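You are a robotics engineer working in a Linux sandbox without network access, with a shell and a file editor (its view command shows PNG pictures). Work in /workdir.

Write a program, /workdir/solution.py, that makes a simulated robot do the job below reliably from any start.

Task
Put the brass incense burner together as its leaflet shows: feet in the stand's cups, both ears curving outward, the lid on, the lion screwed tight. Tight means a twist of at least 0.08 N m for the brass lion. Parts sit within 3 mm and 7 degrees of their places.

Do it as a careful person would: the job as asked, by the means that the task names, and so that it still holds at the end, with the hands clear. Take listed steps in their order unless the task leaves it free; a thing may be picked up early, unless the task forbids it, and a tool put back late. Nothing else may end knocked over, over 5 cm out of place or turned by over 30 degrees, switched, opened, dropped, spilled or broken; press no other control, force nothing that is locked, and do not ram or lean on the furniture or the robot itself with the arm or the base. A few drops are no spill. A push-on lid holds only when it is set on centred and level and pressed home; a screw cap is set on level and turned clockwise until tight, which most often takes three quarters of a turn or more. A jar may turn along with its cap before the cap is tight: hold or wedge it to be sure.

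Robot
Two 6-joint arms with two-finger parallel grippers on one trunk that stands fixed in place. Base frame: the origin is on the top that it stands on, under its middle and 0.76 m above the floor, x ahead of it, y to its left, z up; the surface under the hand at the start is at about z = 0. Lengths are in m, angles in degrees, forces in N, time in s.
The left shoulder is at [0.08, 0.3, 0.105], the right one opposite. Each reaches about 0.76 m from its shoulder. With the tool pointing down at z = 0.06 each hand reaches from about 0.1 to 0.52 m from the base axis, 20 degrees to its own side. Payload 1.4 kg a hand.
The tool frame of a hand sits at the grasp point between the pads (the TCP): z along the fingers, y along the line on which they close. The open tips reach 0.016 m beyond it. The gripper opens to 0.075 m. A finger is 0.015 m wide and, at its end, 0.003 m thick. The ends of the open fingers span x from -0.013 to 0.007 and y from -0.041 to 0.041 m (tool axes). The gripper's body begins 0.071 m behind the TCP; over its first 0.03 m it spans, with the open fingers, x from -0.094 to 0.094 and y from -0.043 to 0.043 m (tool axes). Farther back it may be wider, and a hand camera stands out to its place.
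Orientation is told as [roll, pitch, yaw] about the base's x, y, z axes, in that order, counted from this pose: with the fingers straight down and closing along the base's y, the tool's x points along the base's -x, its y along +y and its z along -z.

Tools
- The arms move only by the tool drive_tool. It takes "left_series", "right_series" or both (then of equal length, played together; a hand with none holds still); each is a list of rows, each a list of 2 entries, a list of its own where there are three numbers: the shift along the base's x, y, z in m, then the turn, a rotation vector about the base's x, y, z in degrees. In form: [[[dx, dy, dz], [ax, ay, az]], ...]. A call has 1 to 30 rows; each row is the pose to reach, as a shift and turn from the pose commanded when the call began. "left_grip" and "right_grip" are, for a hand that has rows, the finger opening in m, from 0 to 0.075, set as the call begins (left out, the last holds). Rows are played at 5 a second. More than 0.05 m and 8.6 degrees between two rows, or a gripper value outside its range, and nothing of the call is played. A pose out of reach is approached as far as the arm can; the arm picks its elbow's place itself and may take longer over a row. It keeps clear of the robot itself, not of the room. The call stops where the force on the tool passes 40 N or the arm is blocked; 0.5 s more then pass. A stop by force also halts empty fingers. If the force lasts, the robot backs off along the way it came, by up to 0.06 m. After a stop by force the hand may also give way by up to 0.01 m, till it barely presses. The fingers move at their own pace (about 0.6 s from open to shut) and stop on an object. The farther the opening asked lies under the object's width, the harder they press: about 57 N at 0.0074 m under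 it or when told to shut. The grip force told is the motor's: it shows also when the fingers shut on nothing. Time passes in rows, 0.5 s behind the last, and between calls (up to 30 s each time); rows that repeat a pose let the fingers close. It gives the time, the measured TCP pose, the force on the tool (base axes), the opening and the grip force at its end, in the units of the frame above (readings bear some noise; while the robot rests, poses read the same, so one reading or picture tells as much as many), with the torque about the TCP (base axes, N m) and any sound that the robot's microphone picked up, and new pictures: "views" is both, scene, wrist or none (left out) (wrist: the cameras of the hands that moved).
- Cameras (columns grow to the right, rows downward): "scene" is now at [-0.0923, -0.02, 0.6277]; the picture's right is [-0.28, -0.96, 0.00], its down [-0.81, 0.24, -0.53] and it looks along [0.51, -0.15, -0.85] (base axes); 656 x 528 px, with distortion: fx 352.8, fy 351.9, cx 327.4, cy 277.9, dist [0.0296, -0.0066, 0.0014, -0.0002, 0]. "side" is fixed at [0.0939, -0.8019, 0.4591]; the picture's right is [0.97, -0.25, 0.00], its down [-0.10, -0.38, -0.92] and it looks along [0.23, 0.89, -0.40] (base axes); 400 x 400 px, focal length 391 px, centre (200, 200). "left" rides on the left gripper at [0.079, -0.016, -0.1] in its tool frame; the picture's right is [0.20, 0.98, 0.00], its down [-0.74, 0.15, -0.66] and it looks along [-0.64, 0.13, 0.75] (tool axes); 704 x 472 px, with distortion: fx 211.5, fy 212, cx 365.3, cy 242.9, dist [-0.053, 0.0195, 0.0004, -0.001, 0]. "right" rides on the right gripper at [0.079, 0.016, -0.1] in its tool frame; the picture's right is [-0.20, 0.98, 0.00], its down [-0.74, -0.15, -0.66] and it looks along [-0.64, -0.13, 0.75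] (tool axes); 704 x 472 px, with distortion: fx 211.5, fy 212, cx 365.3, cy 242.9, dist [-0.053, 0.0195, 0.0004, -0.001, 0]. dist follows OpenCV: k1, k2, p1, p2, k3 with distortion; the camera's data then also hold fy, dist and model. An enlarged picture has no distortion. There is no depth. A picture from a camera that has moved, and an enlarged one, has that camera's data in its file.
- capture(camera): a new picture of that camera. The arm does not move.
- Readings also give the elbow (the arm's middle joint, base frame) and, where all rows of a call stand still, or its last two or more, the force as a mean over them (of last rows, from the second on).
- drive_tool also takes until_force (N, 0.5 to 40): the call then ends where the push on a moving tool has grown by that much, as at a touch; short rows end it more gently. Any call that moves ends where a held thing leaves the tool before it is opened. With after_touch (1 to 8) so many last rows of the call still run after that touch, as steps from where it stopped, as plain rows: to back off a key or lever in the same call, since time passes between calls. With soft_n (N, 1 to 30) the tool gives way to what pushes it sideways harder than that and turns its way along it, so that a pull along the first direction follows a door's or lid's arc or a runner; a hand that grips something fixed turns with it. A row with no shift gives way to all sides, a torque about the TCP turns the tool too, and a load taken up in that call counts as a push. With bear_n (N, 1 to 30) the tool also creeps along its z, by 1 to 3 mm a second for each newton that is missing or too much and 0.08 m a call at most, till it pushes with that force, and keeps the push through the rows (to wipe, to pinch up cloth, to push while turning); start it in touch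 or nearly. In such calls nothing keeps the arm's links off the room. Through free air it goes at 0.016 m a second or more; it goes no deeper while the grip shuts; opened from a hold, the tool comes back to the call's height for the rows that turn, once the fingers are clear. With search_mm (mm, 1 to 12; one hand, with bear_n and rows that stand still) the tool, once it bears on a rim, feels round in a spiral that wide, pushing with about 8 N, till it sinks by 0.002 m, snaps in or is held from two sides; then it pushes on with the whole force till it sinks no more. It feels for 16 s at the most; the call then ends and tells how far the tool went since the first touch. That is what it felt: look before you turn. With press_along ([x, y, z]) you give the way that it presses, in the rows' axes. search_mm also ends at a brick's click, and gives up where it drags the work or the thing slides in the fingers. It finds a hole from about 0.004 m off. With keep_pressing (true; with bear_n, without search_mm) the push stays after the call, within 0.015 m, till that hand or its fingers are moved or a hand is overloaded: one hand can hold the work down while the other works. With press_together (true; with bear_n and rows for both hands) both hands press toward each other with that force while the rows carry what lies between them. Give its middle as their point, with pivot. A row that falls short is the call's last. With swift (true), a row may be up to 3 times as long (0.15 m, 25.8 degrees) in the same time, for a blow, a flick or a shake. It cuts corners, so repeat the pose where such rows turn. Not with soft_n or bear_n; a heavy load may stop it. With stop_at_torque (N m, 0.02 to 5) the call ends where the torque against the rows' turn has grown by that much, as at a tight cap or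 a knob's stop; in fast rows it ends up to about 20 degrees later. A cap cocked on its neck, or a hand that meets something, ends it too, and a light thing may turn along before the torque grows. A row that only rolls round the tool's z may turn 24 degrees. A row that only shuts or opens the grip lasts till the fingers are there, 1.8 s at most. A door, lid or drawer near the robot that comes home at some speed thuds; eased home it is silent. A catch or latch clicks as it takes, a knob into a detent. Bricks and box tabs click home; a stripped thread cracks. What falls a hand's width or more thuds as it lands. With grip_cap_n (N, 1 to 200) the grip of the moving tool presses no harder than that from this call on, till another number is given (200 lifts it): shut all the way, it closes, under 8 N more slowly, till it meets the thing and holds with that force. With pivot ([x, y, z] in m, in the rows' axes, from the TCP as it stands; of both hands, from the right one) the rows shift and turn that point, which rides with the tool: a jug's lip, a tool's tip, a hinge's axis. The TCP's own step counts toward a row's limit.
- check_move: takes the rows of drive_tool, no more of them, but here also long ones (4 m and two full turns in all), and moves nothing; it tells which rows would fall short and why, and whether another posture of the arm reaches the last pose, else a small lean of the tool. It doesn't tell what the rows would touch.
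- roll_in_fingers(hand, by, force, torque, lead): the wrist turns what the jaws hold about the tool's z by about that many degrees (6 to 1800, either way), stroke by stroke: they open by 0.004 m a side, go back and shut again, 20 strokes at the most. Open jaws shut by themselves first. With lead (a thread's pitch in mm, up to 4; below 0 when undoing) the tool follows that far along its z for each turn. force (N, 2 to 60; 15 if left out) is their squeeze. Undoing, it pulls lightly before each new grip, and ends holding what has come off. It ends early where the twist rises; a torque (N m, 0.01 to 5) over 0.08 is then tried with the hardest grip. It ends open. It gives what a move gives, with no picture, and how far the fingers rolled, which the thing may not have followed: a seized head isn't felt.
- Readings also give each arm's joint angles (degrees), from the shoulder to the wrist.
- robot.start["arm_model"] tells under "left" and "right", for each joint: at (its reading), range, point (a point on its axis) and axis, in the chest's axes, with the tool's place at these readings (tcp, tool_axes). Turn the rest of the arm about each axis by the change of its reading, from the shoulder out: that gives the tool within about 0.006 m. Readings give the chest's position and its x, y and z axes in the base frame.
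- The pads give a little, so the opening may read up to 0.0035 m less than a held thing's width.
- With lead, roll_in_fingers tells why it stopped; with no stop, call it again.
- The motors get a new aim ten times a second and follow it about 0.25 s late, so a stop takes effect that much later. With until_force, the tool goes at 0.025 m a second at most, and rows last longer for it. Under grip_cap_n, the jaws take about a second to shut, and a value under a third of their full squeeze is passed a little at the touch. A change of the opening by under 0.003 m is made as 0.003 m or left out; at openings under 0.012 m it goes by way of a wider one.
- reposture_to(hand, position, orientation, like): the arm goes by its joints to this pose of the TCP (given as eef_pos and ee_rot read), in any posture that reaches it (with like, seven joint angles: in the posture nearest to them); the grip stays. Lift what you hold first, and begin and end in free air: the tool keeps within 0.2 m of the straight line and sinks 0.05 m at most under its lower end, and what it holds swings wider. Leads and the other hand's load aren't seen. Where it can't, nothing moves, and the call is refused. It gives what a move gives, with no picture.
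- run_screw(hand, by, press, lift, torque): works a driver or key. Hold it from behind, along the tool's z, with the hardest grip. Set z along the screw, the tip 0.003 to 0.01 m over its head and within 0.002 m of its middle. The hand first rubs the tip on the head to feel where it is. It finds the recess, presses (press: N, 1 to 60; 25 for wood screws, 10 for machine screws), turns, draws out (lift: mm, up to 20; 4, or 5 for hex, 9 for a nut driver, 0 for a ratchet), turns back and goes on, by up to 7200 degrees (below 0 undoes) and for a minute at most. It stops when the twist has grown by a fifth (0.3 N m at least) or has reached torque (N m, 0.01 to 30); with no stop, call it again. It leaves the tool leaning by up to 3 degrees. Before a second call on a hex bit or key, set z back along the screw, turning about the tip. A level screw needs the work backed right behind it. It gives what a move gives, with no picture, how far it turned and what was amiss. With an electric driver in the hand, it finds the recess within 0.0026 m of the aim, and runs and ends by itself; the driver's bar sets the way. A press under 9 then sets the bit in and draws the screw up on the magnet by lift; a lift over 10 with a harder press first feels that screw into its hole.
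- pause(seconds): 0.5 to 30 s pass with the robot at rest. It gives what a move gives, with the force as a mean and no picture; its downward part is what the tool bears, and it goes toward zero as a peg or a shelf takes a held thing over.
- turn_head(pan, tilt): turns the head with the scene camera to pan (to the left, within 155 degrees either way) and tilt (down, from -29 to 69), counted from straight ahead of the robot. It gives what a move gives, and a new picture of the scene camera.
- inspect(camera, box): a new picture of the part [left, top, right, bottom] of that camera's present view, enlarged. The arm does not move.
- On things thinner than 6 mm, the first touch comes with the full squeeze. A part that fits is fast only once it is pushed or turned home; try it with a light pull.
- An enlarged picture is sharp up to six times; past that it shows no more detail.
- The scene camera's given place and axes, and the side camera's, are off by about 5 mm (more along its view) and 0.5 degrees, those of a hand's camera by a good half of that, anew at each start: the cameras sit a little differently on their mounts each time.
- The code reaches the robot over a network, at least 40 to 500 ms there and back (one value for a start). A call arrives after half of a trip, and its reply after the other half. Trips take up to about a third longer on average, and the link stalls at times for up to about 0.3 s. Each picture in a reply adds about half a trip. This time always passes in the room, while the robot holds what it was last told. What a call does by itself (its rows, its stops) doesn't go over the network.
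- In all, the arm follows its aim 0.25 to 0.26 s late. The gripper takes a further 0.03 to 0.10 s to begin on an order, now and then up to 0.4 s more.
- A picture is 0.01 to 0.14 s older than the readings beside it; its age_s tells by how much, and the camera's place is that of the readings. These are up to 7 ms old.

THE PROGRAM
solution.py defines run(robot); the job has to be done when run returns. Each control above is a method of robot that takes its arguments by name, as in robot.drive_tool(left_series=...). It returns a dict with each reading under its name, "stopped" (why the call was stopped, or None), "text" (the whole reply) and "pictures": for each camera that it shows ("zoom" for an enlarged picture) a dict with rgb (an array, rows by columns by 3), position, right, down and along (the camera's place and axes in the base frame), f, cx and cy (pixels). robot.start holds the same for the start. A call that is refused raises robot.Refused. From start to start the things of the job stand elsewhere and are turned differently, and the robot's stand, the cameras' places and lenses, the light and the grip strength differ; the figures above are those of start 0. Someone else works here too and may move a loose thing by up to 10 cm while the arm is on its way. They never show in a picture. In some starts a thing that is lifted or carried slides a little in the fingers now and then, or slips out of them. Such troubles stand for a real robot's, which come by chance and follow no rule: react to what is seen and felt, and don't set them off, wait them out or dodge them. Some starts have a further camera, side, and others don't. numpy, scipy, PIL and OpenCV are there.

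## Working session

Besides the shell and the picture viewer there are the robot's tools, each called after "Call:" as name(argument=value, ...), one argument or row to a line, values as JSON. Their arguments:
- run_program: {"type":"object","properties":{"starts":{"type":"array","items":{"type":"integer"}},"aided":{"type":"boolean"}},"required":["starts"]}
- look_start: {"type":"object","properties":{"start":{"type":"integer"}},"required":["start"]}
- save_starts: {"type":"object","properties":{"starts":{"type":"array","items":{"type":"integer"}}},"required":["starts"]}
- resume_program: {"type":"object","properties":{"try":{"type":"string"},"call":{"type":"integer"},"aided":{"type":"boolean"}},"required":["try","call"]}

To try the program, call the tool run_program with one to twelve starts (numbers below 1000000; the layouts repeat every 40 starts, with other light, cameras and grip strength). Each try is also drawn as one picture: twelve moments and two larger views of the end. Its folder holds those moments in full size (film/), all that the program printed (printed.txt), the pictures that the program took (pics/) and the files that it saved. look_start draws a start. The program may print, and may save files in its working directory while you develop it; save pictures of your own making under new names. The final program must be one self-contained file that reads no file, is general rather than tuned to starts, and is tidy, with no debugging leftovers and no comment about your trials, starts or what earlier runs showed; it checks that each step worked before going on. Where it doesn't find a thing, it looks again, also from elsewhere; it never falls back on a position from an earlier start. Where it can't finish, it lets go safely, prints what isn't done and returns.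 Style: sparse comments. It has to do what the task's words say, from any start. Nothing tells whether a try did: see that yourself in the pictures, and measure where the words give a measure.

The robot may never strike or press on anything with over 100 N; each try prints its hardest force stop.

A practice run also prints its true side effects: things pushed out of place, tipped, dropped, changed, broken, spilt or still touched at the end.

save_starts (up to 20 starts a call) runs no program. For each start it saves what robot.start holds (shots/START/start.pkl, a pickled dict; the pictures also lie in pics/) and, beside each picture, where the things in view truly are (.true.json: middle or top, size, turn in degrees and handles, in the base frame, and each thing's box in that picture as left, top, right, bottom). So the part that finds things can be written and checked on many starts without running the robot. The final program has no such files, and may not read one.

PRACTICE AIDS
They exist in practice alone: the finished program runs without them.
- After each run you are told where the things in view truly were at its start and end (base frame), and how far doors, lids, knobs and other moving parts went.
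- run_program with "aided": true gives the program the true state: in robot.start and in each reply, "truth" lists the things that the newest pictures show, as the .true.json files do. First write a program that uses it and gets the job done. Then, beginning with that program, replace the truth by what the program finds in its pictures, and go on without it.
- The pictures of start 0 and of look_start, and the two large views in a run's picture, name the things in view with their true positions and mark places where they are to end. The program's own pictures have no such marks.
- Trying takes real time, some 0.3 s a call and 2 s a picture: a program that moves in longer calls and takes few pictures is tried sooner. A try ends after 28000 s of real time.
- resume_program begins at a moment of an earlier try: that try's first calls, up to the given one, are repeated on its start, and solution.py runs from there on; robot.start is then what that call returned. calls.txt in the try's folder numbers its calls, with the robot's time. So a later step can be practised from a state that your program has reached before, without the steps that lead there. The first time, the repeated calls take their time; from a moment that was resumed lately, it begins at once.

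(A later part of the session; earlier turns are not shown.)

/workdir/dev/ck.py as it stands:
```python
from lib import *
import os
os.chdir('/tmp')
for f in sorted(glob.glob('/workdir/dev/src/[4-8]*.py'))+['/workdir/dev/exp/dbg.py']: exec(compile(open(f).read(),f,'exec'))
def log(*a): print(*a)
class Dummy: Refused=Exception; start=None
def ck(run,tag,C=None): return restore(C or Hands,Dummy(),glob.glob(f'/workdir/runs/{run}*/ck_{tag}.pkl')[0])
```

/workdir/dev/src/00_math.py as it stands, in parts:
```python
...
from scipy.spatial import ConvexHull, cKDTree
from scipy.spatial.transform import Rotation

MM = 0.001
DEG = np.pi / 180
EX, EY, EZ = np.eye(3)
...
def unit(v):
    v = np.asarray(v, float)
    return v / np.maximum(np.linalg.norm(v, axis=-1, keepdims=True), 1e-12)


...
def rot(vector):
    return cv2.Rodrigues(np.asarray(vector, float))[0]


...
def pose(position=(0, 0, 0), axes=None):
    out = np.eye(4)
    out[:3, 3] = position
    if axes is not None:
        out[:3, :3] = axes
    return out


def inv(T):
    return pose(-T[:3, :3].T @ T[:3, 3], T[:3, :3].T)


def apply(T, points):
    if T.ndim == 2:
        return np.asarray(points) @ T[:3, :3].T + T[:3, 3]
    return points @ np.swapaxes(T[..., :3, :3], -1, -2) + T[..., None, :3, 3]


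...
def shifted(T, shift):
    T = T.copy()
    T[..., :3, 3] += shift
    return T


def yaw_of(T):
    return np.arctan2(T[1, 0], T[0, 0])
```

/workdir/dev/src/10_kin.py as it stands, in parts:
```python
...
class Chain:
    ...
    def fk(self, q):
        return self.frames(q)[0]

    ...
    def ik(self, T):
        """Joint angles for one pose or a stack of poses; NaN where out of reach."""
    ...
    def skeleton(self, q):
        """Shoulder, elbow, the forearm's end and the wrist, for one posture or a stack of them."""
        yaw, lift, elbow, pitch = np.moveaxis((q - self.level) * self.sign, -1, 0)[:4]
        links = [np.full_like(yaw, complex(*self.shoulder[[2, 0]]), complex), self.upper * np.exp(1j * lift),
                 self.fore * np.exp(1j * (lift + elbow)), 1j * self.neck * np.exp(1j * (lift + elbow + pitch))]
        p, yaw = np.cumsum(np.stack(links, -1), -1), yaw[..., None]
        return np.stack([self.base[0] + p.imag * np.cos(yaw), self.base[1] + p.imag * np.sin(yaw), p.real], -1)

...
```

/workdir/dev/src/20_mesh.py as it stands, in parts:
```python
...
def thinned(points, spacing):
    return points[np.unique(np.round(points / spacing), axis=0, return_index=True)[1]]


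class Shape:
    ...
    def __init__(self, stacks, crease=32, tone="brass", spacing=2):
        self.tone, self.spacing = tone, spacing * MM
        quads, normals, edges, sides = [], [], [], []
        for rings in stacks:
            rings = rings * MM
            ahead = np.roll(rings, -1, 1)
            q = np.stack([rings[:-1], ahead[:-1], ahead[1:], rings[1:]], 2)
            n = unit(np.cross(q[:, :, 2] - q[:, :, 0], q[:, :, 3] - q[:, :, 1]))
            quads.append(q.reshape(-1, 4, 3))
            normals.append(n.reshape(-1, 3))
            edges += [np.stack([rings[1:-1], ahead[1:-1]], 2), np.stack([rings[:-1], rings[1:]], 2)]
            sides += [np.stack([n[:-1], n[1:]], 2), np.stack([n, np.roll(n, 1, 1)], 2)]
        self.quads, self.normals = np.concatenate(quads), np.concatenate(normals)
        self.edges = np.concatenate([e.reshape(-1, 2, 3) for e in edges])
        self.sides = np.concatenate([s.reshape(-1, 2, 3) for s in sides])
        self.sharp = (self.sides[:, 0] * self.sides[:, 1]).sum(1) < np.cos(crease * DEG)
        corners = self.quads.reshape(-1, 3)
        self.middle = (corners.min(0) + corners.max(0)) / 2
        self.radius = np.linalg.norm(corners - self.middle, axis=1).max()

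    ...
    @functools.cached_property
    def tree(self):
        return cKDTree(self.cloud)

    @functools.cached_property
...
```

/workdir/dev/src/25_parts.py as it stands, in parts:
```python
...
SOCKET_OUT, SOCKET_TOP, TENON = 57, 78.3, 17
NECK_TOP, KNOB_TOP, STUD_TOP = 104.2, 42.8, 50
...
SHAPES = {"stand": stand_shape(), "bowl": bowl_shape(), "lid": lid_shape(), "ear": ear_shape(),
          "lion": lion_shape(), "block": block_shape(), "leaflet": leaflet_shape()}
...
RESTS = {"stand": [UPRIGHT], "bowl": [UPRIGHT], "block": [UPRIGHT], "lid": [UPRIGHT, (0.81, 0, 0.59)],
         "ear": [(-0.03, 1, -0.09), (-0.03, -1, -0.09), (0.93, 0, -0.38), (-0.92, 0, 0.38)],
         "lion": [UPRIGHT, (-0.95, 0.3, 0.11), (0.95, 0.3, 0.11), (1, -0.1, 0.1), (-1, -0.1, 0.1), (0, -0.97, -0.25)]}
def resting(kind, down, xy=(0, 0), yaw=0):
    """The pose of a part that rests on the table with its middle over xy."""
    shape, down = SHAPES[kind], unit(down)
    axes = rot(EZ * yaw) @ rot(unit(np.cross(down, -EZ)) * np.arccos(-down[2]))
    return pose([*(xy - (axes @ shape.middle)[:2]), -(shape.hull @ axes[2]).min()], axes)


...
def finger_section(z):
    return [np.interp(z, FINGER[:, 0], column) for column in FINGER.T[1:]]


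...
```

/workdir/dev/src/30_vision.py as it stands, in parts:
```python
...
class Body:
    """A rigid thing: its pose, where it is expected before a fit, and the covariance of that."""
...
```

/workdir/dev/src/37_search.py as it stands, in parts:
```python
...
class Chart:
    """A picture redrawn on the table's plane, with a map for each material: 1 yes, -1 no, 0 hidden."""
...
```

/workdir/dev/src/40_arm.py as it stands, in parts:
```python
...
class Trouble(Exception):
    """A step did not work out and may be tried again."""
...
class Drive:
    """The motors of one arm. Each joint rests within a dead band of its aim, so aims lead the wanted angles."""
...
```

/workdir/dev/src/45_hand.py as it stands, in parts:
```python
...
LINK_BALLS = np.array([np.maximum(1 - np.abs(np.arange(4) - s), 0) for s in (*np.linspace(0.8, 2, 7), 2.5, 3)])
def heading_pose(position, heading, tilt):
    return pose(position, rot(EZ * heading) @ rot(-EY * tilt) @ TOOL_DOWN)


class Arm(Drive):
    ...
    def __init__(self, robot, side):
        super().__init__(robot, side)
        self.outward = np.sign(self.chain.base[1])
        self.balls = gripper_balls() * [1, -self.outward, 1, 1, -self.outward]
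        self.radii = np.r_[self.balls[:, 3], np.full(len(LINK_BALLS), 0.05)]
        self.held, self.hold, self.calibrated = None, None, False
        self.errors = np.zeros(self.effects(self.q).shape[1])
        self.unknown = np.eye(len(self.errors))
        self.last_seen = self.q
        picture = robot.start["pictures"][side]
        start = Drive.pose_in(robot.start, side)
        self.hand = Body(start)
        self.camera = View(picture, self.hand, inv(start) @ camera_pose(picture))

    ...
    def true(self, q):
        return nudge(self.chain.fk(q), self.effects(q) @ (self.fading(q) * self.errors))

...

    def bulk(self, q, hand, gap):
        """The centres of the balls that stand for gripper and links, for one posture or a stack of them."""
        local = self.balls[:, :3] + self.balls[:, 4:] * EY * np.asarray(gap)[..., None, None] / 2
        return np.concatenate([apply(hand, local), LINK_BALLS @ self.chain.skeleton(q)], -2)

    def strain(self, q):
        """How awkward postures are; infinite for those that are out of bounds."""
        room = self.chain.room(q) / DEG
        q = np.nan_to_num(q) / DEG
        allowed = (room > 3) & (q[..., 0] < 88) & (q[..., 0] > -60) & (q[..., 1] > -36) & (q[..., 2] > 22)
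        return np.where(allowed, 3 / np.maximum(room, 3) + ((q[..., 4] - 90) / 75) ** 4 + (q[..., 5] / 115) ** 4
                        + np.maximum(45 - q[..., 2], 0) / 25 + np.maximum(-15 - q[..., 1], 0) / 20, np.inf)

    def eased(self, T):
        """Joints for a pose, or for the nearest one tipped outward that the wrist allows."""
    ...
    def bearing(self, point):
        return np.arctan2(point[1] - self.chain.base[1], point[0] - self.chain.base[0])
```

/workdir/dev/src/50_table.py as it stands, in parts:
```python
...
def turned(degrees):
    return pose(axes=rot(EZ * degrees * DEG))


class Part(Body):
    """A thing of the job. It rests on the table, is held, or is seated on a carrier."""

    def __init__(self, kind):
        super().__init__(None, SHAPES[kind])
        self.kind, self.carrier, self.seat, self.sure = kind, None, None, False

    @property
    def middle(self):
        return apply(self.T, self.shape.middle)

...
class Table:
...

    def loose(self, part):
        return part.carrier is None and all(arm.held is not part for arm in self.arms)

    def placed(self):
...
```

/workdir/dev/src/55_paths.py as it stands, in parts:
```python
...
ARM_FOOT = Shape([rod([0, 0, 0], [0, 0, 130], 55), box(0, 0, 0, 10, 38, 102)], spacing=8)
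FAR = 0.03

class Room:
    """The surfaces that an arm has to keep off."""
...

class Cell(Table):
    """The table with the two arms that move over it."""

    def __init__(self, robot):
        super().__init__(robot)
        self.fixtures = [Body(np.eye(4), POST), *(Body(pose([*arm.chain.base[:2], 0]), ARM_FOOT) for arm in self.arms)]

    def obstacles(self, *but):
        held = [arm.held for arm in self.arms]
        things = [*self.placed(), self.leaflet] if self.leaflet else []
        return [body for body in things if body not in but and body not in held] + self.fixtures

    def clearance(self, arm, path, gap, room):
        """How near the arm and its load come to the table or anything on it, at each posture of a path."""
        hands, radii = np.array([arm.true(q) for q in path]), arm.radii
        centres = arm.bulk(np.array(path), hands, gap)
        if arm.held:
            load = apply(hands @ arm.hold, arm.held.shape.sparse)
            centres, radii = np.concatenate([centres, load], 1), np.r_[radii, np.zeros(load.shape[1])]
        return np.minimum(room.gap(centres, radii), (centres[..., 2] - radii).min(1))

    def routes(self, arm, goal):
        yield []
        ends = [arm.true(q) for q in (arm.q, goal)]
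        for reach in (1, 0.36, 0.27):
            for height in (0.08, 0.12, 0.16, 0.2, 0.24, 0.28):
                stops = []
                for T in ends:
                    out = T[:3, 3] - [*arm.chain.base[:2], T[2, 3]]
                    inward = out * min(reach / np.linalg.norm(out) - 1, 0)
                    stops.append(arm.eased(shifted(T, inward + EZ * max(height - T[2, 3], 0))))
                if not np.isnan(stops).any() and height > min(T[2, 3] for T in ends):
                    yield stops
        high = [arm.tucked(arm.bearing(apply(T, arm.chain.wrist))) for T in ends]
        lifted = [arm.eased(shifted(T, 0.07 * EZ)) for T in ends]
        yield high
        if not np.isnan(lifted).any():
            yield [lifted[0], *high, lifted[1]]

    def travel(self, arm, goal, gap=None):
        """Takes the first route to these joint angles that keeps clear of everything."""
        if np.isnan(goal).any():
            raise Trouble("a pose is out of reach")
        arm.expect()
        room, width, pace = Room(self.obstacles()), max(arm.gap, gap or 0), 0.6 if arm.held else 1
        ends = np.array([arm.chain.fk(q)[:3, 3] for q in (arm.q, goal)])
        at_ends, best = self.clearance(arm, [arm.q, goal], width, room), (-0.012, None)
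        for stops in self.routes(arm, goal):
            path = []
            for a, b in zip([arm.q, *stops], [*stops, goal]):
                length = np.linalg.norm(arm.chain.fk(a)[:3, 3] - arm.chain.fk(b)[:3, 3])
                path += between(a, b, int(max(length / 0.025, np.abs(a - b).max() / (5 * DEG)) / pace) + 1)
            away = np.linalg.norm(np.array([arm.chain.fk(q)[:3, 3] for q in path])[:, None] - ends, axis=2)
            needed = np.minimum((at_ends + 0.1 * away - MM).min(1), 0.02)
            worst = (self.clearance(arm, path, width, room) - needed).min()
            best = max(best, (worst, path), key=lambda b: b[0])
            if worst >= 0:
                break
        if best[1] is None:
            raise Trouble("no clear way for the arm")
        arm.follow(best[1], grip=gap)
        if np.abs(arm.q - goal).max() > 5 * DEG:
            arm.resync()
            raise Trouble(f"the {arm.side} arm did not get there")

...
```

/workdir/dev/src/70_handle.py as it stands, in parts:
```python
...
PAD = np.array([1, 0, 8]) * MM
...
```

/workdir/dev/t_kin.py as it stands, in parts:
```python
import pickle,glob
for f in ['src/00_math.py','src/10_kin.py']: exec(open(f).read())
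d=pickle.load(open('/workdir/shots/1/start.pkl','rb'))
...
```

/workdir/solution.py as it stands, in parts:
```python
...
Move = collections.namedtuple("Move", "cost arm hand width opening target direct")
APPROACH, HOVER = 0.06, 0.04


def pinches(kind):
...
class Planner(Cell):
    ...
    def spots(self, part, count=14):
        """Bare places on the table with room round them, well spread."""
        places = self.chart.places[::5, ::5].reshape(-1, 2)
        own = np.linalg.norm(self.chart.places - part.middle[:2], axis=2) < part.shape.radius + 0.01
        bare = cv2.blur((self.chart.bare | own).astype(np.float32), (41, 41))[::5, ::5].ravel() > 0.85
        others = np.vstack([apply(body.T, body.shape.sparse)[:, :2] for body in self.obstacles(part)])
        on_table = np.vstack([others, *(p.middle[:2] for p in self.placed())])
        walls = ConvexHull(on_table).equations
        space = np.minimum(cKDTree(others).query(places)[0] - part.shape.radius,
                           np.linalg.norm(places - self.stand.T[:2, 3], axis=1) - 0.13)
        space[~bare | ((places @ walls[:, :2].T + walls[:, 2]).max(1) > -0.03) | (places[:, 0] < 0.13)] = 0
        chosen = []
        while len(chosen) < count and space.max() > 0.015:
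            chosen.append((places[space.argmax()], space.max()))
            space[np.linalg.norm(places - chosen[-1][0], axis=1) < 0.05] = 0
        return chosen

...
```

```bash
cd /workdir/dev && cp -r src src_v1 && python3 - <<'EOF'
import re
def sub(f,a,b,n=1):
    s=open(f).read(); assert a in s,(f,a); open(f,'w').write(s.replace(a,b) if n==0 else s.replace(a,b,n))
sub('src/00_math.py','from scipy.spatial.transform','from scipy.spatial.distance import cdist\nfrom scipy.spatial.transform')
sub('src/20_mesh.py','''        self.radius = np.linalg.norm''','''        self.half = corners.max(0) - self.middle
        self.radius = np.linalg.norm''')
sub('src/20_mesh.py','''    def tree(self):
        return cKDTree(self.cloud)
''','''    def trees(self):
        return cKDTree(self.cloud), cKDTree(thinned(self.cloud, 0.006))
''')
sub('src/45_hand.py','''    def strain(self, q):''','''    def volume(self, path, gap):
        """The balls of the arm and its load at each posture of a path: centres and radii."""
        hands = np.array([self.true(q) for q in path])
        load = apply(hands @ self.hold, self.held.shape.sparse) if self.held else np.zeros((len(path), 0, 3))
        return np.hstack([self.bulk(np.array(path), hands, gap), load]), np.r_[self.radii, np.zeros(load.shape[1])]

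    def strain(self, q):''')
sub('src/45_hand.py','''        self.held, self.hold, self.calibrated = None, None, False''','''        self.held, self.hold, self.grip, self.calibrated = None, None, None, False''')
sub('src/45_hand.py','''        self.radii = np.r_[self.balls''','''        self.radii = np.r_[self.balls''')
s=open('src/55_paths.py').read()
a=s.index('FAR = 0.03'); b=s.index('class Cell')
s=s[:a]+'''

def distance(bodies, centres, radii, far):
    """The least distance of sets of balls from some bodies, up to far."""
    points, sizes = centres.reshape(-1, 3), np.broadcast_to(radii, centres.shape[:-1]).ravel()
    least = np.full(len(points), far)
    for body in bodies:
        local, shape = apply(inv(body.T), points), body.shape
        near = (np.abs(local - shape.middle) - shape.half).max(1) < sizes + far
        for tree, group in zip(shape.trees, (near & (sizes < 0.005), near & (sizes >= 0.005))):
            if group.any():
                found = tree.query(local[group], distance_upper_bound=sizes[group].max() + far)[0]
                least[group] = np.minimum(least[group], found - sizes[group])
    return least.reshape(centres.shape[:-1]).min(-1)


def apart(centres, radii, others, other_radii):
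    """The least distance of sets of balls from one other set."""
    gaps = (cdist(centres.reshape(-1, 3), others.reshape(-1, 3)) - other_radii).min(1)
    return (gaps.reshape(centres.shape[:-1]) - radii).min(-1)


'''+s[b:]
a=s.index('    def clearance'); b=s.index('    def routes')
s=s[:a]+'''    def other(self, arm):
        return self.arms[arm is self.arms[0]]

    def clearance(self, arm, path, gap, bodies):
        """How near the arm and its load come to the table, the bodies or the other arm, at each posture of a path."""
        other, (centres, radii) = self.other(arm), arm.volume(path, gap)
        return np.min([distance(bodies, centres, radii, 0.03), (centres[..., 2] - radii).min(1),
                       apart(centres, radii, *other.volume([other.q], other.gap))], 0)

'''+s[b:]
s=s.replace('room, width, pace = Room(self.obstacles()),','bodies, width, pace = self.obstacles(),').replace('width, room)','width, bodies)')
open('src/55_paths.py','w').write(s)
EOF
grep -n 'tree\b' src/*.py
cat > src/60_plan.py <<'EOF'


# ---------------------------------------------------------------- choosing grips

# A grip's fields hold one grip or a whole stack of them.
Grip = collections.namedtuple("Grip", "hand width opening cost")
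# A move ends on a seat, or in the hand of the move that follows, or else on the table.
Move = collections.namedtuple("Move", "cost arm grip target seat then", defaults=(None, None))
APPROACH, HOVER = 0.06, 0.04


def pinches(kind):
    """Where a part can be pinched: spot, closing axis, width, opening, how far up the pads it goes, cost."""
    if kind == "ear":
        flats = ((0, 9, 0), (1.1, 25, 7.4), (5.1, 40, 23.5), (13.2, 52.5, 42))
        return ([((18, 0, 58), EY, 30, 50, 7, 0), ((20.5, 0, 56.8), EY, 30, 50, 10.5, 0.6), ((0, 0, 9), EY, 18, 40, 9, 1)]
                + [((x, 0, z), rot(EY * lean * DEG) @ EX, 11, 36, 10, 1) for x, z, lean in flats])
    rings = {"bowl": [(98.5, 58, 75, 7)], "lid": [(38, 21.6, 44, 8.5)], "lion": [(9.5, 24, 56, 10), (4, 24, 56, 10)]}
    return [((0, 0, height), rot(EZ * turn * DEG) @ EX, *rest, 0)
            for height, *rest in rings[kind] for turn in range(0, 180, 12)]


@functools.cache
def grips_of(kind):
    """The poses, in a part's frame, at which the fingers shut on it at a pinch and nowhere else."""
    cloud, found = thinned(SHAPES[kind].cloud, SHAPES[kind].radius / 18), []
    for spot, axis, width, opening, depth, cost in pinches(kind):
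        for y, tilt in itertools.product((unit(axis), -unit(axis)), range(-180, 180, 8)):
            z = rot(y * tilt * DEG) @ unit(y * y[2] - EZ)
            if z[2] > {"bowl": -0.6, "lid": -0.4, "lion": 0.2}.get(kind, 0.8):
                continue
            axes = np.c_[np.cross(y, z), y, z]
            hand = pose((spot - axes @ [1, 0, depth]) * MM, axes)
            x, side, deep = apply(inv(hand), cloud).T / MM
            far, inner, _ = finger_section(deep)
            jut = np.where((deep < 16) & (x < 6.3) & (x > far), np.abs(side) - inner - width / 2, 0).max()
            if jut < (3 if width == 11 else 1.3) and deep.min() > -50:
                found.append((hand, width * MM, opening * MM, cost + max(jut - 1.3, 0)))
    return Grip(*map(np.array, zip(*found)))


def some(grips, index):
    return Grip(*(field[index] for field in grips))


def backed(hand, way, lift=0.5):
    """The hand drawn back, and somewhat up, from a grip."""
    return shifted(hand, way * unit(lift * EZ - hand[..., :3, 2]))


class Stage:
    """Poses of a part, and what it costs each arm to take it up or set it down there with each grip."""

    def __init__(self, arms, part, grips, poses, bodies, costs=0, lift=0.5):
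        self.arms, self.part, self.grips, self.bodies, self.lift = arms, part, grips, bodies, lift
        self.poses, self.checked = np.array(poses), set()
        self.costs = np.full((len(arms), len(poses), len(grips.hand)), np.inf)
        k, n = np.nonzero(self.poses[:, 2, :3] @ grips.hand[:, :3, 2].T < 0.2)
        hands = self.poses[k] @ grips.hand[n]
        for a, arm in enumerate(arms):
            usual = arm.eased(heading_pose([*self.poses[0, :2, 3], 0.1], arm.bearing(self.poses[0, :3, 3]), 20 * DEG))
            to_readings = np.eye(4) if np.isnan(usual).any() else arm.chain.fk(usual) @ inv(arm.true(usual))
            self.costs[a, k, n] = np.max([arm.strain(arm.chain.ik(to_readings @ T)) for T in (
                hands, backed(hands, APPROACH, lift), shifted(hands, 2 * lift * HOVER * EZ))], 0)
        self.costs += np.reshape(costs, (-1, 1))

    def check(self, k):
        """Adds the cost of coming near things at one of the poses."""
        self.checked.add(k)
        itself = [Body(self.poses[k], self.part.shape)]
        for a, arm in enumerate(self.arms):
            n = np.flatnonzero(np.isfinite(self.costs[a, k]))
            hands, openings = self.poses[k] @ self.grips.hand[n], self.grips.opening[n]
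            spare = np.full(len(n), 0.015)
            for back, up in ((0, 0), (0.015, 0), (0.035, 0), (APPROACH, 0), (0, 2 * self.lift * HOVER)):
                live = spare > 0.002
                T = shifted(backed(hands[live], back, self.lift), up * EZ)
                centres = arm.bulk(np.nan_to_num(arm.chain.ik(T)), T, openings[live])
                gaps = [spare[live], distance(self.bodies, centres, arm.radii, 0.02) - 0.1 * (back + up),
                        (centres[..., 2] - arm.radii + 0.01 * (arm.radii < 0.003) * (centres[..., 2] > 0.003)).min(1)]
                if not up:
                    gaps.append(4 * distance(itself, centres, arm.radii, 0.004))
                spare[live] = np.min(gaps, 0)
            self.costs[a, k, n] += np.where(spare > 0.002, (np.maximum(0.012 - spare, 0) / 0.005) ** 2, np.inf)


def cheapest(stages):
    """The cheapest way through these stages: its cost, and its first leg's arm, grip and end pose by number."""
    grips = stages[0].grips
    for _ in range(120):
        ahead, choices = np.zeros(len(stages[-1].poses)), []
        for here, there in reversed(list(zip(stages, stages[1:]))):
            arrive = there.costs + ahead[:, None]
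            total = np.moveaxis(here.costs + arrive.min(1)[:, None] + grips.cost, 1, 0).reshape(len(here.poses), -1)
            ahead = total.min(1)
            choices.insert(0, (total.argmin(1), arrive.argmin(1)))
        visits, holds = [int(ahead.argmin())], []
        if np.isinf(ahead[visits[0]]):
            break
        for hold, onward in choices:
            holds.append(divmod(hold[visits[-1]], len(grips.hand)))
            visits.append(int(onward[holds[-1]]))
        unchecked = [(stage, k) for stage, k in zip(stages, visits) if k not in stage.checked]
        if not unchecked:
            return ahead[visits[0]], *holds[0], visits[1]
        Stage.check(*unchecked[0])
    return np.inf, 0, 0, 0
EOF
cat > src/65_steps.py <<'EOF'


# ---------------------------------------------------------------- planning the assembly

AIR = np.array([pose(place, axes) for place in itertools.product((0.3, 0.22, 0.38), (0, -0.11, 0.11), (0.19, 0.26))
                for axes in Rotation.random(300, 0).as_matrix()])
HANDOVER, SET_DOWN = 3, 5
# One part's turn: the seats that it may take, where they lie, and the things that are in the way by then.
Step = collections.namedtuple("Step", "part seats goals bodies")


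class Planner(Cell):
    """Works out how each part gets to its seat: in one grip, by way of the other hand, or by way of the table."""

    def __init__(self, robot):
        super().__init__(robot)
        self.failed = []

    def carrier_of(self, part):
        return {"bowl": self.stand, "lion": self.lid}.get(part.kind, self.bowl)

    def spots(self, part, count=10):
        """Bare places on the table with room round them, well spread."""
        places = self.chart.places[::5, ::5].reshape(-1, 2)
        own = np.linalg.norm(self.chart.places - part.middle[:2], axis=2) < part.shape.radius + 0.01
        bare = cv2.blur((self.chart.bare | own).astype(np.float32), (41, 41))[::5, ::5].ravel() > 0.85
        others = np.vstack([apply(body.T, body.shape.sparse)[:, :2] for body in self.obstacles(part)])
        walls = ConvexHull(others).equations
        space = np.minimum(cKDTree(others).query(places)[0] - part.shape.radius,
                           np.linalg.norm(places - self.stand.T[:2, 3], axis=1) - 0.13)
        space[~bare | ((places @ walls[:, :2].T + walls[:, 2]).max(1) > -0.03) | (places[:, 0] < 0.13)] = 0
        chosen = []
        while len(chosen) < count and space.max() > 0.015:
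            chosen.append((places[space.argmax()], space.max()))
            space[np.linalg.norm(places - chosen[-1][0], axis=1) < 0.06] = 0
        return chosen

    def on_table(self, part, grips, bodies):
        """The stage of being set down on a free spot, or None."""
        rests = RESTS[part.kind][:{"ear": 4, "lion": 3}.get(part.kind, 1)]
        stops = [(resting(part.kind, down, xy, yaw * DEG), SET_DOWN + max(0.05 - space, 0) / 0.02)
                 for xy, space in self.spots(part) for down in rests for yaw in range(0, 360, 24)]
        if stops:
            return Stage(self.arms, part, grips, [T for T, _ in stops], bodies, [cost / 2 for _, cost in stops])

    def at_start(self, part, bodies):
        """The stage of being taken up, or of being in a hand already."""
        grips, arm = grips_of(part.kind), self.holder(part)
        if arm:
            now = arm.grip._replace(hand=inv(arm.hold), cost=0)
            grips = Grip(*(np.concatenate([field, [value]]) for field, value in zip(grips, now)))
        stage = Stage(self.arms, part, grips, [part.T], bodies)
        if arm:
            stage.checked.add(0)
            stage.costs[:] = np.inf
            stage.costs[self.arms.index(arm), 0, -1] = 0
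        for move in (move for other, move in self.failed if other is part and not arm):
            alike = np.einsum("nij,ij->n", grips.hand[:, :3, :3], move.grip.hand[:3, :3]) > 2.7
            stage.costs[self.arms.index(move.arm), 0, alike] += 2
        return stage

    def at_goal(self, step, grips):
        """The stage of being seated. An ear held low may get there by the other hand; direct is the cost without."""
        stage = Stage(self.arms, step.part, grips, step.goals, step.bodies)
        stage.direct = stage.costs
        if step.part.kind == "ear":
            stage.check(0)
            low = apply(grips.hand, PAD[None])[:, 0, 2] < 0.032
            passed = HANDOVER + np.where(low, np.inf, stage.direct[::-1] + grips.cost).min(2, keepdims=True)
            stage.costs = np.where(low, np.minimum(stage.direct, passed), stage.direct)
        return stage

    def handover(self, step, end, a, n):
        """The move by which arm a, with grip n, passes the part to the other arm in the air, or None."""
        giver, taker, given = self.arms[a], self.arms[1 - a], some(end.grips, n)
        onward = end.direct[1 - a, 0] + end.grips.cost

        def balls(arm, hand, opening):
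            hands = np.array([backed(hand, way, 0) for way in (0, 0.03, APPROACH)])
            return arm.gripper(hands, opening), arm.balls[:, 3]

        ours, radii = balls(giver, given.hand, given.opening)
        takes = []
        for m in np.argsort(onward)[:np.isfinite(onward).sum()]:
            theirs = balls(taker, end.grips.hand[m], end.grips.opening[m])
            gap = min(apart(*theirs, ours[0], radii).min(), apart(ours, radii, theirs[0][0], theirs[1]).min())
            if gap > 0.008 and len(takes) < 16:
                takes.append(m)
                onward[m] += max(0.02 - gap, 0) / 0.006
        air = Stage(self.arms, step.part, some(end.grips, [n, *takes]), AIR, self.obstacles(step.part),
                    AIR[:, 2, 3] * 2, 0)
        for _ in range(60 if takes else 0):
            total = air.costs[a, :, :1] + air.costs[1 - a, :, 1:] + onward[takes]
            k, i = np.unravel_index(total.argmin(), total.shape)
            if np.isinf(total[k, i]):
                break
            if k not in air.checked:
                air.check(k)
                continue
            taken = some(end.grips, takes[i])
            bulks = [arm.bulk(arm.chain.ik(AIR[k] @ grip.hand), AIR[k] @ grip.hand, grip.opening)
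                     for arm, grip in ((giver, given), (taker, taken))]
            links = slice(-len(LINK_BALLS), None)
            if min(apart(x[links], giver.radii[links], y, giver.radii) for x, y in (bulks, bulks[::-1])) > 0.03:
                return Move(total[k, i], giver, given, AIR[k], None,
                            Move(onward[takes[i]], taker, taken, step.goals[0], step.seats[0]))
            air.costs[1 - a, k, 1 + i] = np.inf

    def estimate(self, step):
        start = self.at_start(step.part, step.bodies)
        return cheapest([start, self.at_goal(step, start.grips)])[0]

    def straight(self, step):
        """The best move that seats a part without setting it down, or None."""
        start = self.at_start(step.part, step.bodies)
        end, moves = self.at_goal(step, start.grips), []
        for _ in range(8):
            cost, a, n, k = cheapest([start, end])
            if np.isinf(cost) or any(move.cost < cost + 1.5 for move in moves):
                break
            if end.costs[a, k, n] == end.direct[a, k, n]:
                moves.append(Move(cost, self.arms[a], some(start.grips, n), step.goals[k], step.seats[k]))
                break
            move = self.handover(step, end, a, n)
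            if move:
                moves.append(move._replace(cost=move.cost + start.costs[a, 0, n] + move.grip.cost))
            alike = np.einsum("nij,ij->n", start.grips.hand[:, :3, :3], start.grips.hand[n, :3, :3]) > 2.95
            alike &= np.linalg.norm(start.grips.hand[:, :3, 3] - start.grips.hand[n, :3, 3], axis=1) < 0.008
            end.costs[a, k, alike] = end.direct[a, k, alike]
        return min(moves, key=lambda move: move.cost, default=None)

    def detour(self, step):
        """The best move that sets a part down where it is easier to seat from when its turn comes, or None."""
        start = self.at_start(step.part, self.obstacles(step.part))
        table = self.on_table(step.part, start.grips, [*start.bodies, *step.bodies])
        if table:
            cost, a, n, k = cheapest([start, table, self.at_goal(step, start.grips)])
            if np.isfinite(cost):
                return Move(cost, self.arms[a], some(start.grips, n), table.poses[k])

    def rehearse(self, order):
        """The steps of seating parts in this order, given as pairs of a part and its seats."""
        then, steps = {}, []
        for part, seats in order:
            carrier = then.get(self.carrier_of(part), self.carrier_of(part))
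            bodies = [*self.obstacles(part, *then), *then.values()]
            steps.append(Step(part, seats, [carrier.T @ seat for seat in seats], bodies))
            then[part] = Body(steps[-1].goals[0], part.shape)
        return steps

    def schedule(self):
        """The steps that are left, with the bowl turned and the ears shared out in the easiest way."""
        ears = sorted((ear for ear in self.ears if not ear.home), key=self.loose)
        sockets = [seat for seat in SEATS["ear"] if all(ear.seat is not seat for ear in self.ears)]
        bowls = [[]] if self.bowl.home else [[(self.bowl, [seat])] for seat in SEATS["bowl"]]
        turns = list(itertools.permutations(ears)) if all(map(self.loose, ears)) else [ears]
        options = [bowl + [(ear, [seat]) for ear, seat in zip(turn, seats)]
                   for bowl in bowls for turn in turns for seats in itertools.permutations(sockets)]
        best = min(options, key=lambda order: len(options) > 1 and sum(
            min(self.estimate(step), 25) for step in self.rehearse(order)))
        return self.rehearse(best + [(part, SEATS[part.kind]) for part in (self.lid, self.lion) if not part.home])

    def choose(self):
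        """The next part to move and how. One that the growing burner would shut in is moved aside first."""
        first, *later = self.schedule()
        for step in later if self.loose(first.part) else []:
            near = np.linalg.norm(step.part.middle[:2] - self.stand.T[:2, 3]) < 0.2
            cost = self.estimate(step) if near and step.part.detours < 2 else 0
            move = self.detour(step) if cost > 11 else None
            if move and move.cost < cost:
                return step.part, move
        moves = [self.straight(first)]
        if first.part.detours < 3 and (not moves[0] or moves[0].cost > 11):
            moves.append(self.detour(first))
        if not any(moves):
            raise Trouble(f"there is no way to seat the {first.part.kind}")
        return first.part, min(filter(None, moves), key=lambda move: move.cost)
EOF
python3 - <<'EOF'
def sub(f,a,b,n=1):
    s=open(f).read(); assert a in s,(f,a); open(f,'w').write(s.replace(a,b) if n==0 else s.replace(a,b,n))
sub('src/45_hand.py','''    def bulk(self, q, hand, gap):
        """The centres of the balls that stand for gripper and links, for one posture or a stack of them."""
        local = self.balls[:, :3] + self.balls[:, 4:] * EY * np.asarray(gap)[..., None, None] / 2
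        return np.concatenate([apply(hand, local), LINK_BALLS @ self.chain.skeleton(q)], -2)
''','''    def gripper(self, hand, gap):
        return apply(hand, self.balls[:, :3] + self.balls[:, 4:] * EY * np.asarray(gap)[..., None, None] / 2)

    def bulk(self, q, hand, gap):
        """The centres of the balls that stand for gripper and links, for one posture or a stack of them."""
        return np.concatenate([self.gripper(hand, gap), LINK_BALLS @ self.chain.skeleton(q)], -2)
''')
sub('src/60_plan.py','APPROACH, HOVER = 0.06, 0.04\n','APPROACH, HOVER = 0.06, 0.04\nPAD = np.array([1, 0, 8]) * MM\n')
sub('src/50_table.py','''    return pose(axes=rot(EZ * degrees * DEG))
''','''    return pose(axes=rot(EZ * degrees * DEG))


SEATS = {"bowl": [pose([0, 0, 26.5 * MM]) @ turned(yaw) for yaw in (0, 120, 240)],
         "ear": [turned(yaw) @ pose([SOCKET_OUT * MM, 0, SOCKET_TOP * MM]) for yaw in (0, 180)],
         "lid": [pose([0, 0, (NECK_TOP - 6.8) * MM]) @ turned(yaw) for yaw in range(0, 360, 30)],
         "lion": [pose([0, 0, (KNOB_TOP + 3) * MM]) @ turned(yaw) for yaw in range(0, 360, 10)]}
''')
sub('src/50_table.py','''        self.kind, self.carrier, self.seat, self.sure = kind, None, None, False
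''','''        self.kind, self.carrier, self.seat, self.sure, self.home, self.detours = kind, None, None, False, False, 0
''')
sub('src/50_table.py','''    def loose(self, part):
        return part.carrier is None and all(arm.held is not part for arm in self.arms)
''','''    def holder(self, part):
        return next((arm for arm in self.arms if arm.held is part), None)

    def loose(self, part):
        return part.carrier is None and not self.holder(part)
''')
EOF
cat > cells.py <<'EOF'
from ck import *
class Fake:
    Refused=Exception
    def __init__(s,n): s.start=pickle.load(open(f'/workdir/shots/{n}/start.pkl','rb'))
Drive.resync=lambda s:None
def cells(only=None,C=None):
    C=C or Screwing
    if not os.path.exists('/tmp/cells30.pkl'):
        out={n:(Ts,L,{k:v for k,v in ch.items() if k in('bare',)}) for n,(Ts,L,ch) in pickle.load(open('/tmp/cells.pkl','rb')).items()}
        for f in glob.glob('/workdir/runs/02[23]*/ck_cal.pkl'):
            d=pickle.load(open(f,'rb')); out[int(f.split('/')[3].split('start')[1])]=([p[0] for p in d['parts']],d['leaflet'],{'bare':d['chart']['bare']})
        pickle.dump(out,open('/tmp/cells30.pkl','wb'))
    out=pickle.load(open('/tmp/cells30.pkl','rb'))
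    for n in sorted(out):
        if only and n not in only: continue
        Ts,L,ch=out[n]; c=C(Fake(n))
        for p,T in zip(c.parts,Ts): p.T=T; p.sure=True
        c.leaflet=Body(L,SHAPES['leaflet']); c.chart=Chart.__new__(Chart); c.chart.__dict__.update(ch)
        c.chart.places=np.dstack(np.meshgrid(*map(np.arange,Chart.SIZE)))*Chart.STEP+Chart.CORNER
        for a in c.arms: a.q=a.parking
        yield n,c
def tl(H): return '%.0f'%(np.sign(-H[2,0]+1e-9)*np.arccos(np.clip(-H[2,2],-1,1))/DEG)
def describe(m,P):
    s='%.1f %s w%.0f z%.0f t%s>%s'%(m.cost,m.arm.side[0],m.grip.width/MM,apply(m.grip.hand,PAD)[2]/MM,tl(P@m.grip.hand),tl(m.target@m.grip.hand))
    return s+(' PASS '+describe(m.then,m.target) if m.then else '' if m.seat is not None else ' DOWN %s'%(m.target[:2,3]*100).round())
EOF
cat > t31.py <<'EOF'
from cells import *
for n,c in cells([int(a) for a in sys.argv[1:]],Planner):
    out=[]; t0=time.time()
    for k in range(10):
        if c.lion.home: break
        try: p,m=c.choose()
        except Trouble as e:
            p=c.schedule()[0].part; st=c.schedule()[0]; out.append('%s NONE'%p.kind); m=Move(0,0,0,st.goals[0],st.seats[0])
        else: out.append('%s %s'%(p.kind,describe(m,p.T)))
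        m=m.then or m; p.T=m.target
        if m.seat is None: p.detours+=1
        else: p.carrier,p.seat,p.home=c.carrier_of(p),m.seat,True
    print(n,'%.0fs'%(time.time()-t0),' | '.join(out),flush=True)
EOF
ls ../shots | wc -l; python3 t31.py 0 1 2
```

```text
src/55_paths.py:16:        for tree, group in zip(shape.trees, (near & (sizes < 0.005), near & (sizes >= 0.005))):
src/55_paths.py:18:                found = tree.query(local[group], distance_upper_bound=sizes[group].max() + far)[0]
30
0 17s ear 10.4 r w11 z52 t32>31 DOWN [23. 18.] | bowl 0.1 l w58 z98 t44>44 | ear 5.4 r w11 z24 t39>-72 PASS 0.8 l w30 z57 t-61>36 | ear 0.2 r w30 z57 t34>36 | lid 0.1 l w22 z38 t44>44 | lion 2.1 r w24 z4 t-19>76
1 12s bowl 0.6 r w58 z98 t36>36 | ear 0.1 r w30 z58 t58>60 | ear 4.9 l w11 z10 t17>30 PASS 1.0 r w30 z58 t-72>100 | lid 0.1 r w22 z38 t52>52 | lion 1.5 l w24 z5 t34>-60
2 39s bowl 0.1 l w58 z98 t52>52 | ear 10.3 l w11 z52 t31>31 DOWN [34. 22.] | ear 10.2 r w11 z10 t41>41 DOWN [24. 22.] | ear NONE | ear 1.0 r w30 z57 t26>28 | lid 0.2 l w22 z38 t52>52 | lion 4.8 l w24 z4 t11>100
```

```bash
cd /workdir/dev && export OMP_NUM_THREADS=1 OPENBLAS_NUM_THREADS=1; (python3 t31.py $(seq 3 16) > o1.txt 2>&1 &) ; python3 t31.py $(seq 17 29) > o2.txt 2>&1; sleep 15; cat o1.txt o2.txt | sed 's/lid [01]\.[0-9] [^|]*|//; s/bowl [01]\.[0-9] [^|]*|//'
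```

```text
3 13s  ear 0.2 r w30 z57 t50>52 | ear 9.6 r w30 z57 t50>-16 DOWN [ 22. -25.] | ear 3.8 l w18 z9 t40>88 PASS 0.5 r w30 z57 t59>28 |  lion 0.6 l w24 z4 t4>100
4 14s lion 5.9 r w24 z5 t26>28 DOWN [21. 23.] |  ear 0.1 r w30 z57 t50>52 | ear 6.2 l w11 z9 t15>74 PASS 1.0 r w30 z57 t-37>44 |  lion 0.5 l w24 z4 t-20>76
5 15s lion 5.5 l w24 z5 t34>36 DOWN [ 22. -24.] |  ear 0.1 r w30 z57 t50>52 | ear 4.0 r w11 z25 t1>-65 PASS 0.8 l w30 z57 t-28>36 |  lion 0.4 r w24 z4 t-20>76
6 18s lion 5.9 r w24 z4 t-11>-12 DOWN [ 14. -10.] |  ear 0.1 r w30 z57 t50>52 | ear 4.2 l w11 z25 t-7>-64 PASS 0.1 r w30 z57 t-36>44 |  lion 0.5 r w24 z4 t-20>76
7 11s  ear 5.6 r w11 z25 t9>-63 PASS 2.2 l w30 z58 t-23>60 | ear 0.4 r w30 z57 t34>36 |  lion 3.2 l w24 z4 t4>100
8 7s  ear 7.2 r w11 z9 t8>69 PASS 2.6 l w30 z59 t-28>36 | ear 0.3 r w30 z57 t34>36 |  lion 3.1 l w24 z11 t-36>-36
9 17s  ear 3.4 r w11 z9 t2>-64 PASS 0.1 l w30 z57 t-28>36 | ear 0.2 r w30 z57 t34>36 |  lion NONE
10 17s ear 8.0 r w30 z58 t58>-8 DOWN [ 12. -16.] |  ear 0.1 r w30 z57 t50>52 | ear 1.8 l w30 z57 t32>-36 |  lion 0.7 r w24 z4 t-21>76
11 12s ear 10.4 r w11 z39 t32>31 DOWN [20.  9.] |  ear 0.2 r w30 z57 t41>44 | ear 5.0 l w11 z9 t9>-59 PASS 1.3 r w30 z57 t-36>44 |  lion 1.4 r w24 z4 t-22>76
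12 8s  ear 0.1 r w30 z58 t58>60 | ear 4.1 r w11 z8 t-31>51 PASS 1.4 l w30 z57 t78>-36 |  lion 1.7 l w24 z4 t-21>76
13 14s  ear 0.2 r w30 z57 t50>52 | ear 10.4 r w11 z53 t17>17 DOWN [ 34. -16.] | ear 3.7 l w11 z10 t25>47 PASS 1.1 r w30 z58 t-50>76 |  lion 0.8 l w24 z4 t13>100
14 8s  ear 0.2 l w30 z57 t48>52 | ear 0.2 r w30 z57 t32>36 |  lion 2.1 l w24 z11 t-36>-36
15 17s lion 6.1 l w24 z4 t-4>-4 DOWN [28. 37.] |  ear 0.1 r w30 z57 t50>52 | ear 9.5 r w30 z58 t58>-8 DOWN [ 20. -22.] | ear 4.2 l w18 z10 t24>-37 PASS 0.8 r w30 z58 t71>60 |  lion 0.6 l w24 z4 t-20>76
16 10s  ear 0.2 r w30 z57 t50>52 | ear 6.5 l w11 z9 t7>72 PASS 1.9 r w30 z57 t-37>44 |  lion 1.5 r w24 z4 t-5>92
17 16s  ear 0.1 r w30 z58 t58>60 | ear 6.9 r w30 z58 t74>8 DOWN [ 16. -13.] | ear 1.8 l w30 z57 t32>-36 |  lion 2.2 r w24 z4 t-6>92
18 10s  ear 8.2 l w30 z57 t21>20 DOWN [ 24. -25.] | ear 0.1 r w30 z57 t51>52 | ear 2.4 r w30 z58 t-28>84 |  lion 1.2 r w24 z4 t-21>76
19 12s  ear 0.1 r w30 z58 t58>60 | ear 3.8 l w11 z10 t17>30 PASS 0.8 r w30 z58 t-75>68 |  lion 1.1 r w24 z4 t-5>92
20 17s ear 10.4 l w11 z52 t24>23 DOWN [29. 38.] |  ear 3.0 r w11 z26 t25>-60 | ear 6.1 l w11 z9 t15>74 PASS 1.0 r w30 z57 t-37>44 |  lion 0.5 l w24 z4 t4>100
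21 9s  ear 0.1 r w30 z58 t58>60 | ear 6.1 l w11 z26 t17>29 PASS 2.7 r w30 z58 t-72>100 |  lion 2.4 l w24 z4 t-8>92
22 14s ear 10.1 r w30 z55 t28>28 DOWN [16. 10.] |  ear 0.1 r w30 z57 t49>52 | ear 5.5 l w18 z9 t4>45 PASS 3.3 r w11 z53 t42>-74 |  lion 1.4 r w24 z5 t45>-52
23 12s lion 5.6 r w24 z11 t28>28 DOWN [ 25. -11.] |  ear 1.6 l w30 z58 t58>60 | ear 0.2 r w30 z57 t34>36 |  lion 0.4 r w24 z11 t28>28
24 9s  ear 0.1 r w30 z57 t50>52 | ear 7.4 l w11 z24 t24>79 PASS 1.8 r w30 z57 t-37>44 |  lion 2.2 r w24 z4 t-21>76
25 7s  ear 0.1 r w30 z58 t58>60 | ear 4.1 l w11 z25 t2>-61 PASS 0.4 r w30 z57 t-36>44 |  lion 0.8 r w24 z4 t-17>84
26 17s ear 8.9 r w18 z9 t36>36 DOWN [ 23. -27.] |  ear 0.1 r w30 z57 t50>52 | ear 1.5 r w30 z58 t-28>84 |  lion 0.5 r w24 z4 t-20>76
27 8s  ear 0.1 r w30 z58 t58>60 | ear 9.1 r w30 z58 t58>-8 DOWN [ 22. -23.] | ear 3.9 l w30 z57 t24>-44 |  lion 0.7 r w24 z4 t-20>76
28 32s ear 10.5 l w11 z39 t23>23 DOWN [14. -6.] | ear 11.7 l w11 z41 t16>17 DOWN [14.  0.] | lion 6.2 l w24 z4 t20>20 DOWN [ 18. -21.] |  ear 5.6 r w11 z25 t9>-63 PASS 2.2 l w30 z58 t-23>60 | ear 3.0 r w11 z8 t23>72 PASS 0.6 l w30 z57 t50>28 |  lion 0.5 r w24 z4 t-20>76
29 22s ear 10.4 l w11 z39 t24>23 DOWN [29. 39.] | lion 6.5 r w24 z4 t23>20 DOWN [11. -8.] |  ear 0.1 r w30 z57 t49>52 | ear 6.2 l w11 z9 t15>74 PASS 1.1 r w30 z57 t-37>44 |  lion 1.0 r w24 z4 t-20>76
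```

```bash
cd /workdir/dev && export OMP_NUM_THREADS=1 OPENBLAS_NUM_THREADS=1; cat > t32.py <<'EOF'
from cells import *
def upto(c,stop):
    for k in range(10):
        st=c.schedule()[0]
        if stop(st): return st
        p,m=c.choose(); m=m.then or m; p.T=m.target
        if m.seat is None: p.detours+=1
        else: p.carrier,p.seat,p.home=c.carrier_of(p),m.seat,True
if __name__=='__main__':
  for n,c in cells([9],Planner):
    st=upto(c,lambda s:s.part is c.lion); g=grips_of('lion'); print('bowl yaw',yaw_of(c.bowl.T)/DEG,len(g.hand))
    e=c.at_goal(st,g); print('unchecked',np.isfinite(e.costs).sum((1,2)))
    for k in range(len(st.goals)): e.check(k)
    for a in (0,1):
        k,m=np.nonzero(np.isfinite(e.costs[a])); H=e.poses[k]@g.hand[m]
        t=np.array([int(tl(h)) for h in H]); print(a,{int(x):round(float(e.costs[a,k,m][t==x].min()),1) for x in sorted(set(t))})
    s=c.at_start(c.lion,st.bodies); s.check(0)
    for a in (0,1):
        m=np.flatnonzero(np.isfinite(s.costs[a,0])); print('start',a,sorted({(int(tl(c.lion.T@g.hand[i])),int(tl(g.hand[i]))) for i in m}))
  for n,c in cells([2],Planner):
    st=upto(c,lambda s:s.part.kind=='ear'); g=grips_of('ear'); print('bowl yaw',yaw_of(c.bowl.T)/DEG,len(g.hand),yaw_of(st.goals[0])/DEG,st.part.middle)
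    e=c.at_goal(st,g)
    for a in (0,1):
        m=np.flatnonzero(np.isfinite(e.direct[a,0])); print('goal',a,[(int(g.width[i]/MM),int(apply(g.hand[i],PAD)[2]/MM),tl(g.hand[i]),round(float(e.direct[a,0,i]),1)) for i in m])
    s=c.at_start(st.part,st.bodies); s.check(0)
    for a in (0,1):
        m=np.flatnonzero(np.isfinite(s.costs[a,0])); print('start',a,[(int(g.width[i]/MM),int(apply(g.hand[i],PAD)[2]/MM),tl(st.part.T@g.hand[i]),round(float(s.costs[a,0,i]),1)) for i in m if s.costs[a,0,i]<1.5][::3])
EOF
python3 t32.py
```

```text
bowl yaw 78.64557665662107 643
unchecked [1112  589]
0 {-44: 1.9, -36: 1.1, -28: 1.6, 20: 0.9, 28: 0.2, 36: 0.1, 44: 0.1, 52: 0.2, 60: 0.4, 68: 0.7, 76: 1.2, 84: 2.7}
1 {-44: 2.2, -36: 1.6, 20: 0.6, 28: 0.2, 36: 0.4, 44: 0.6, 52: 0.8, 60: 1.1, 68: 1.5, 76: 2.1}
start 0 [(-12, -100), (4, -92), (12, -92), (12, -84), (17, -84), (20, -76), (28, -68), (36, -60), (44, -52)]
start 1 [(12, 100)]
bowl yaw -89.82160764456354 300 -89.82160764456354 [0.3 0.1 0. ]
goal 0 [(30, 57, '60', 0.1), (30, 57, '52', 0.1), (30, 57, '44', 0.5), (30, 58, '60', 0.1), (30, 58, '52', 0.1), (30, 58, '44', 0.6)]
goal 1 [(18, 9, '-44', 0.7), (18, 9, '-52', 0.7), (18, 9, '-60', 2.0)]
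start 0 [(11, 7, '39', 0.1), (11, 8, '15', 0.1), (11, 23, '47', 1.4), (11, 24, '23', 0.1), (11, 38, '48', 1.0), (11, 39, '24', 0.1), (11, 51, '39', 0.1)]
start 1 [(11, 9, '9', 0.4), (11, 40, '16', 0.4)]
```

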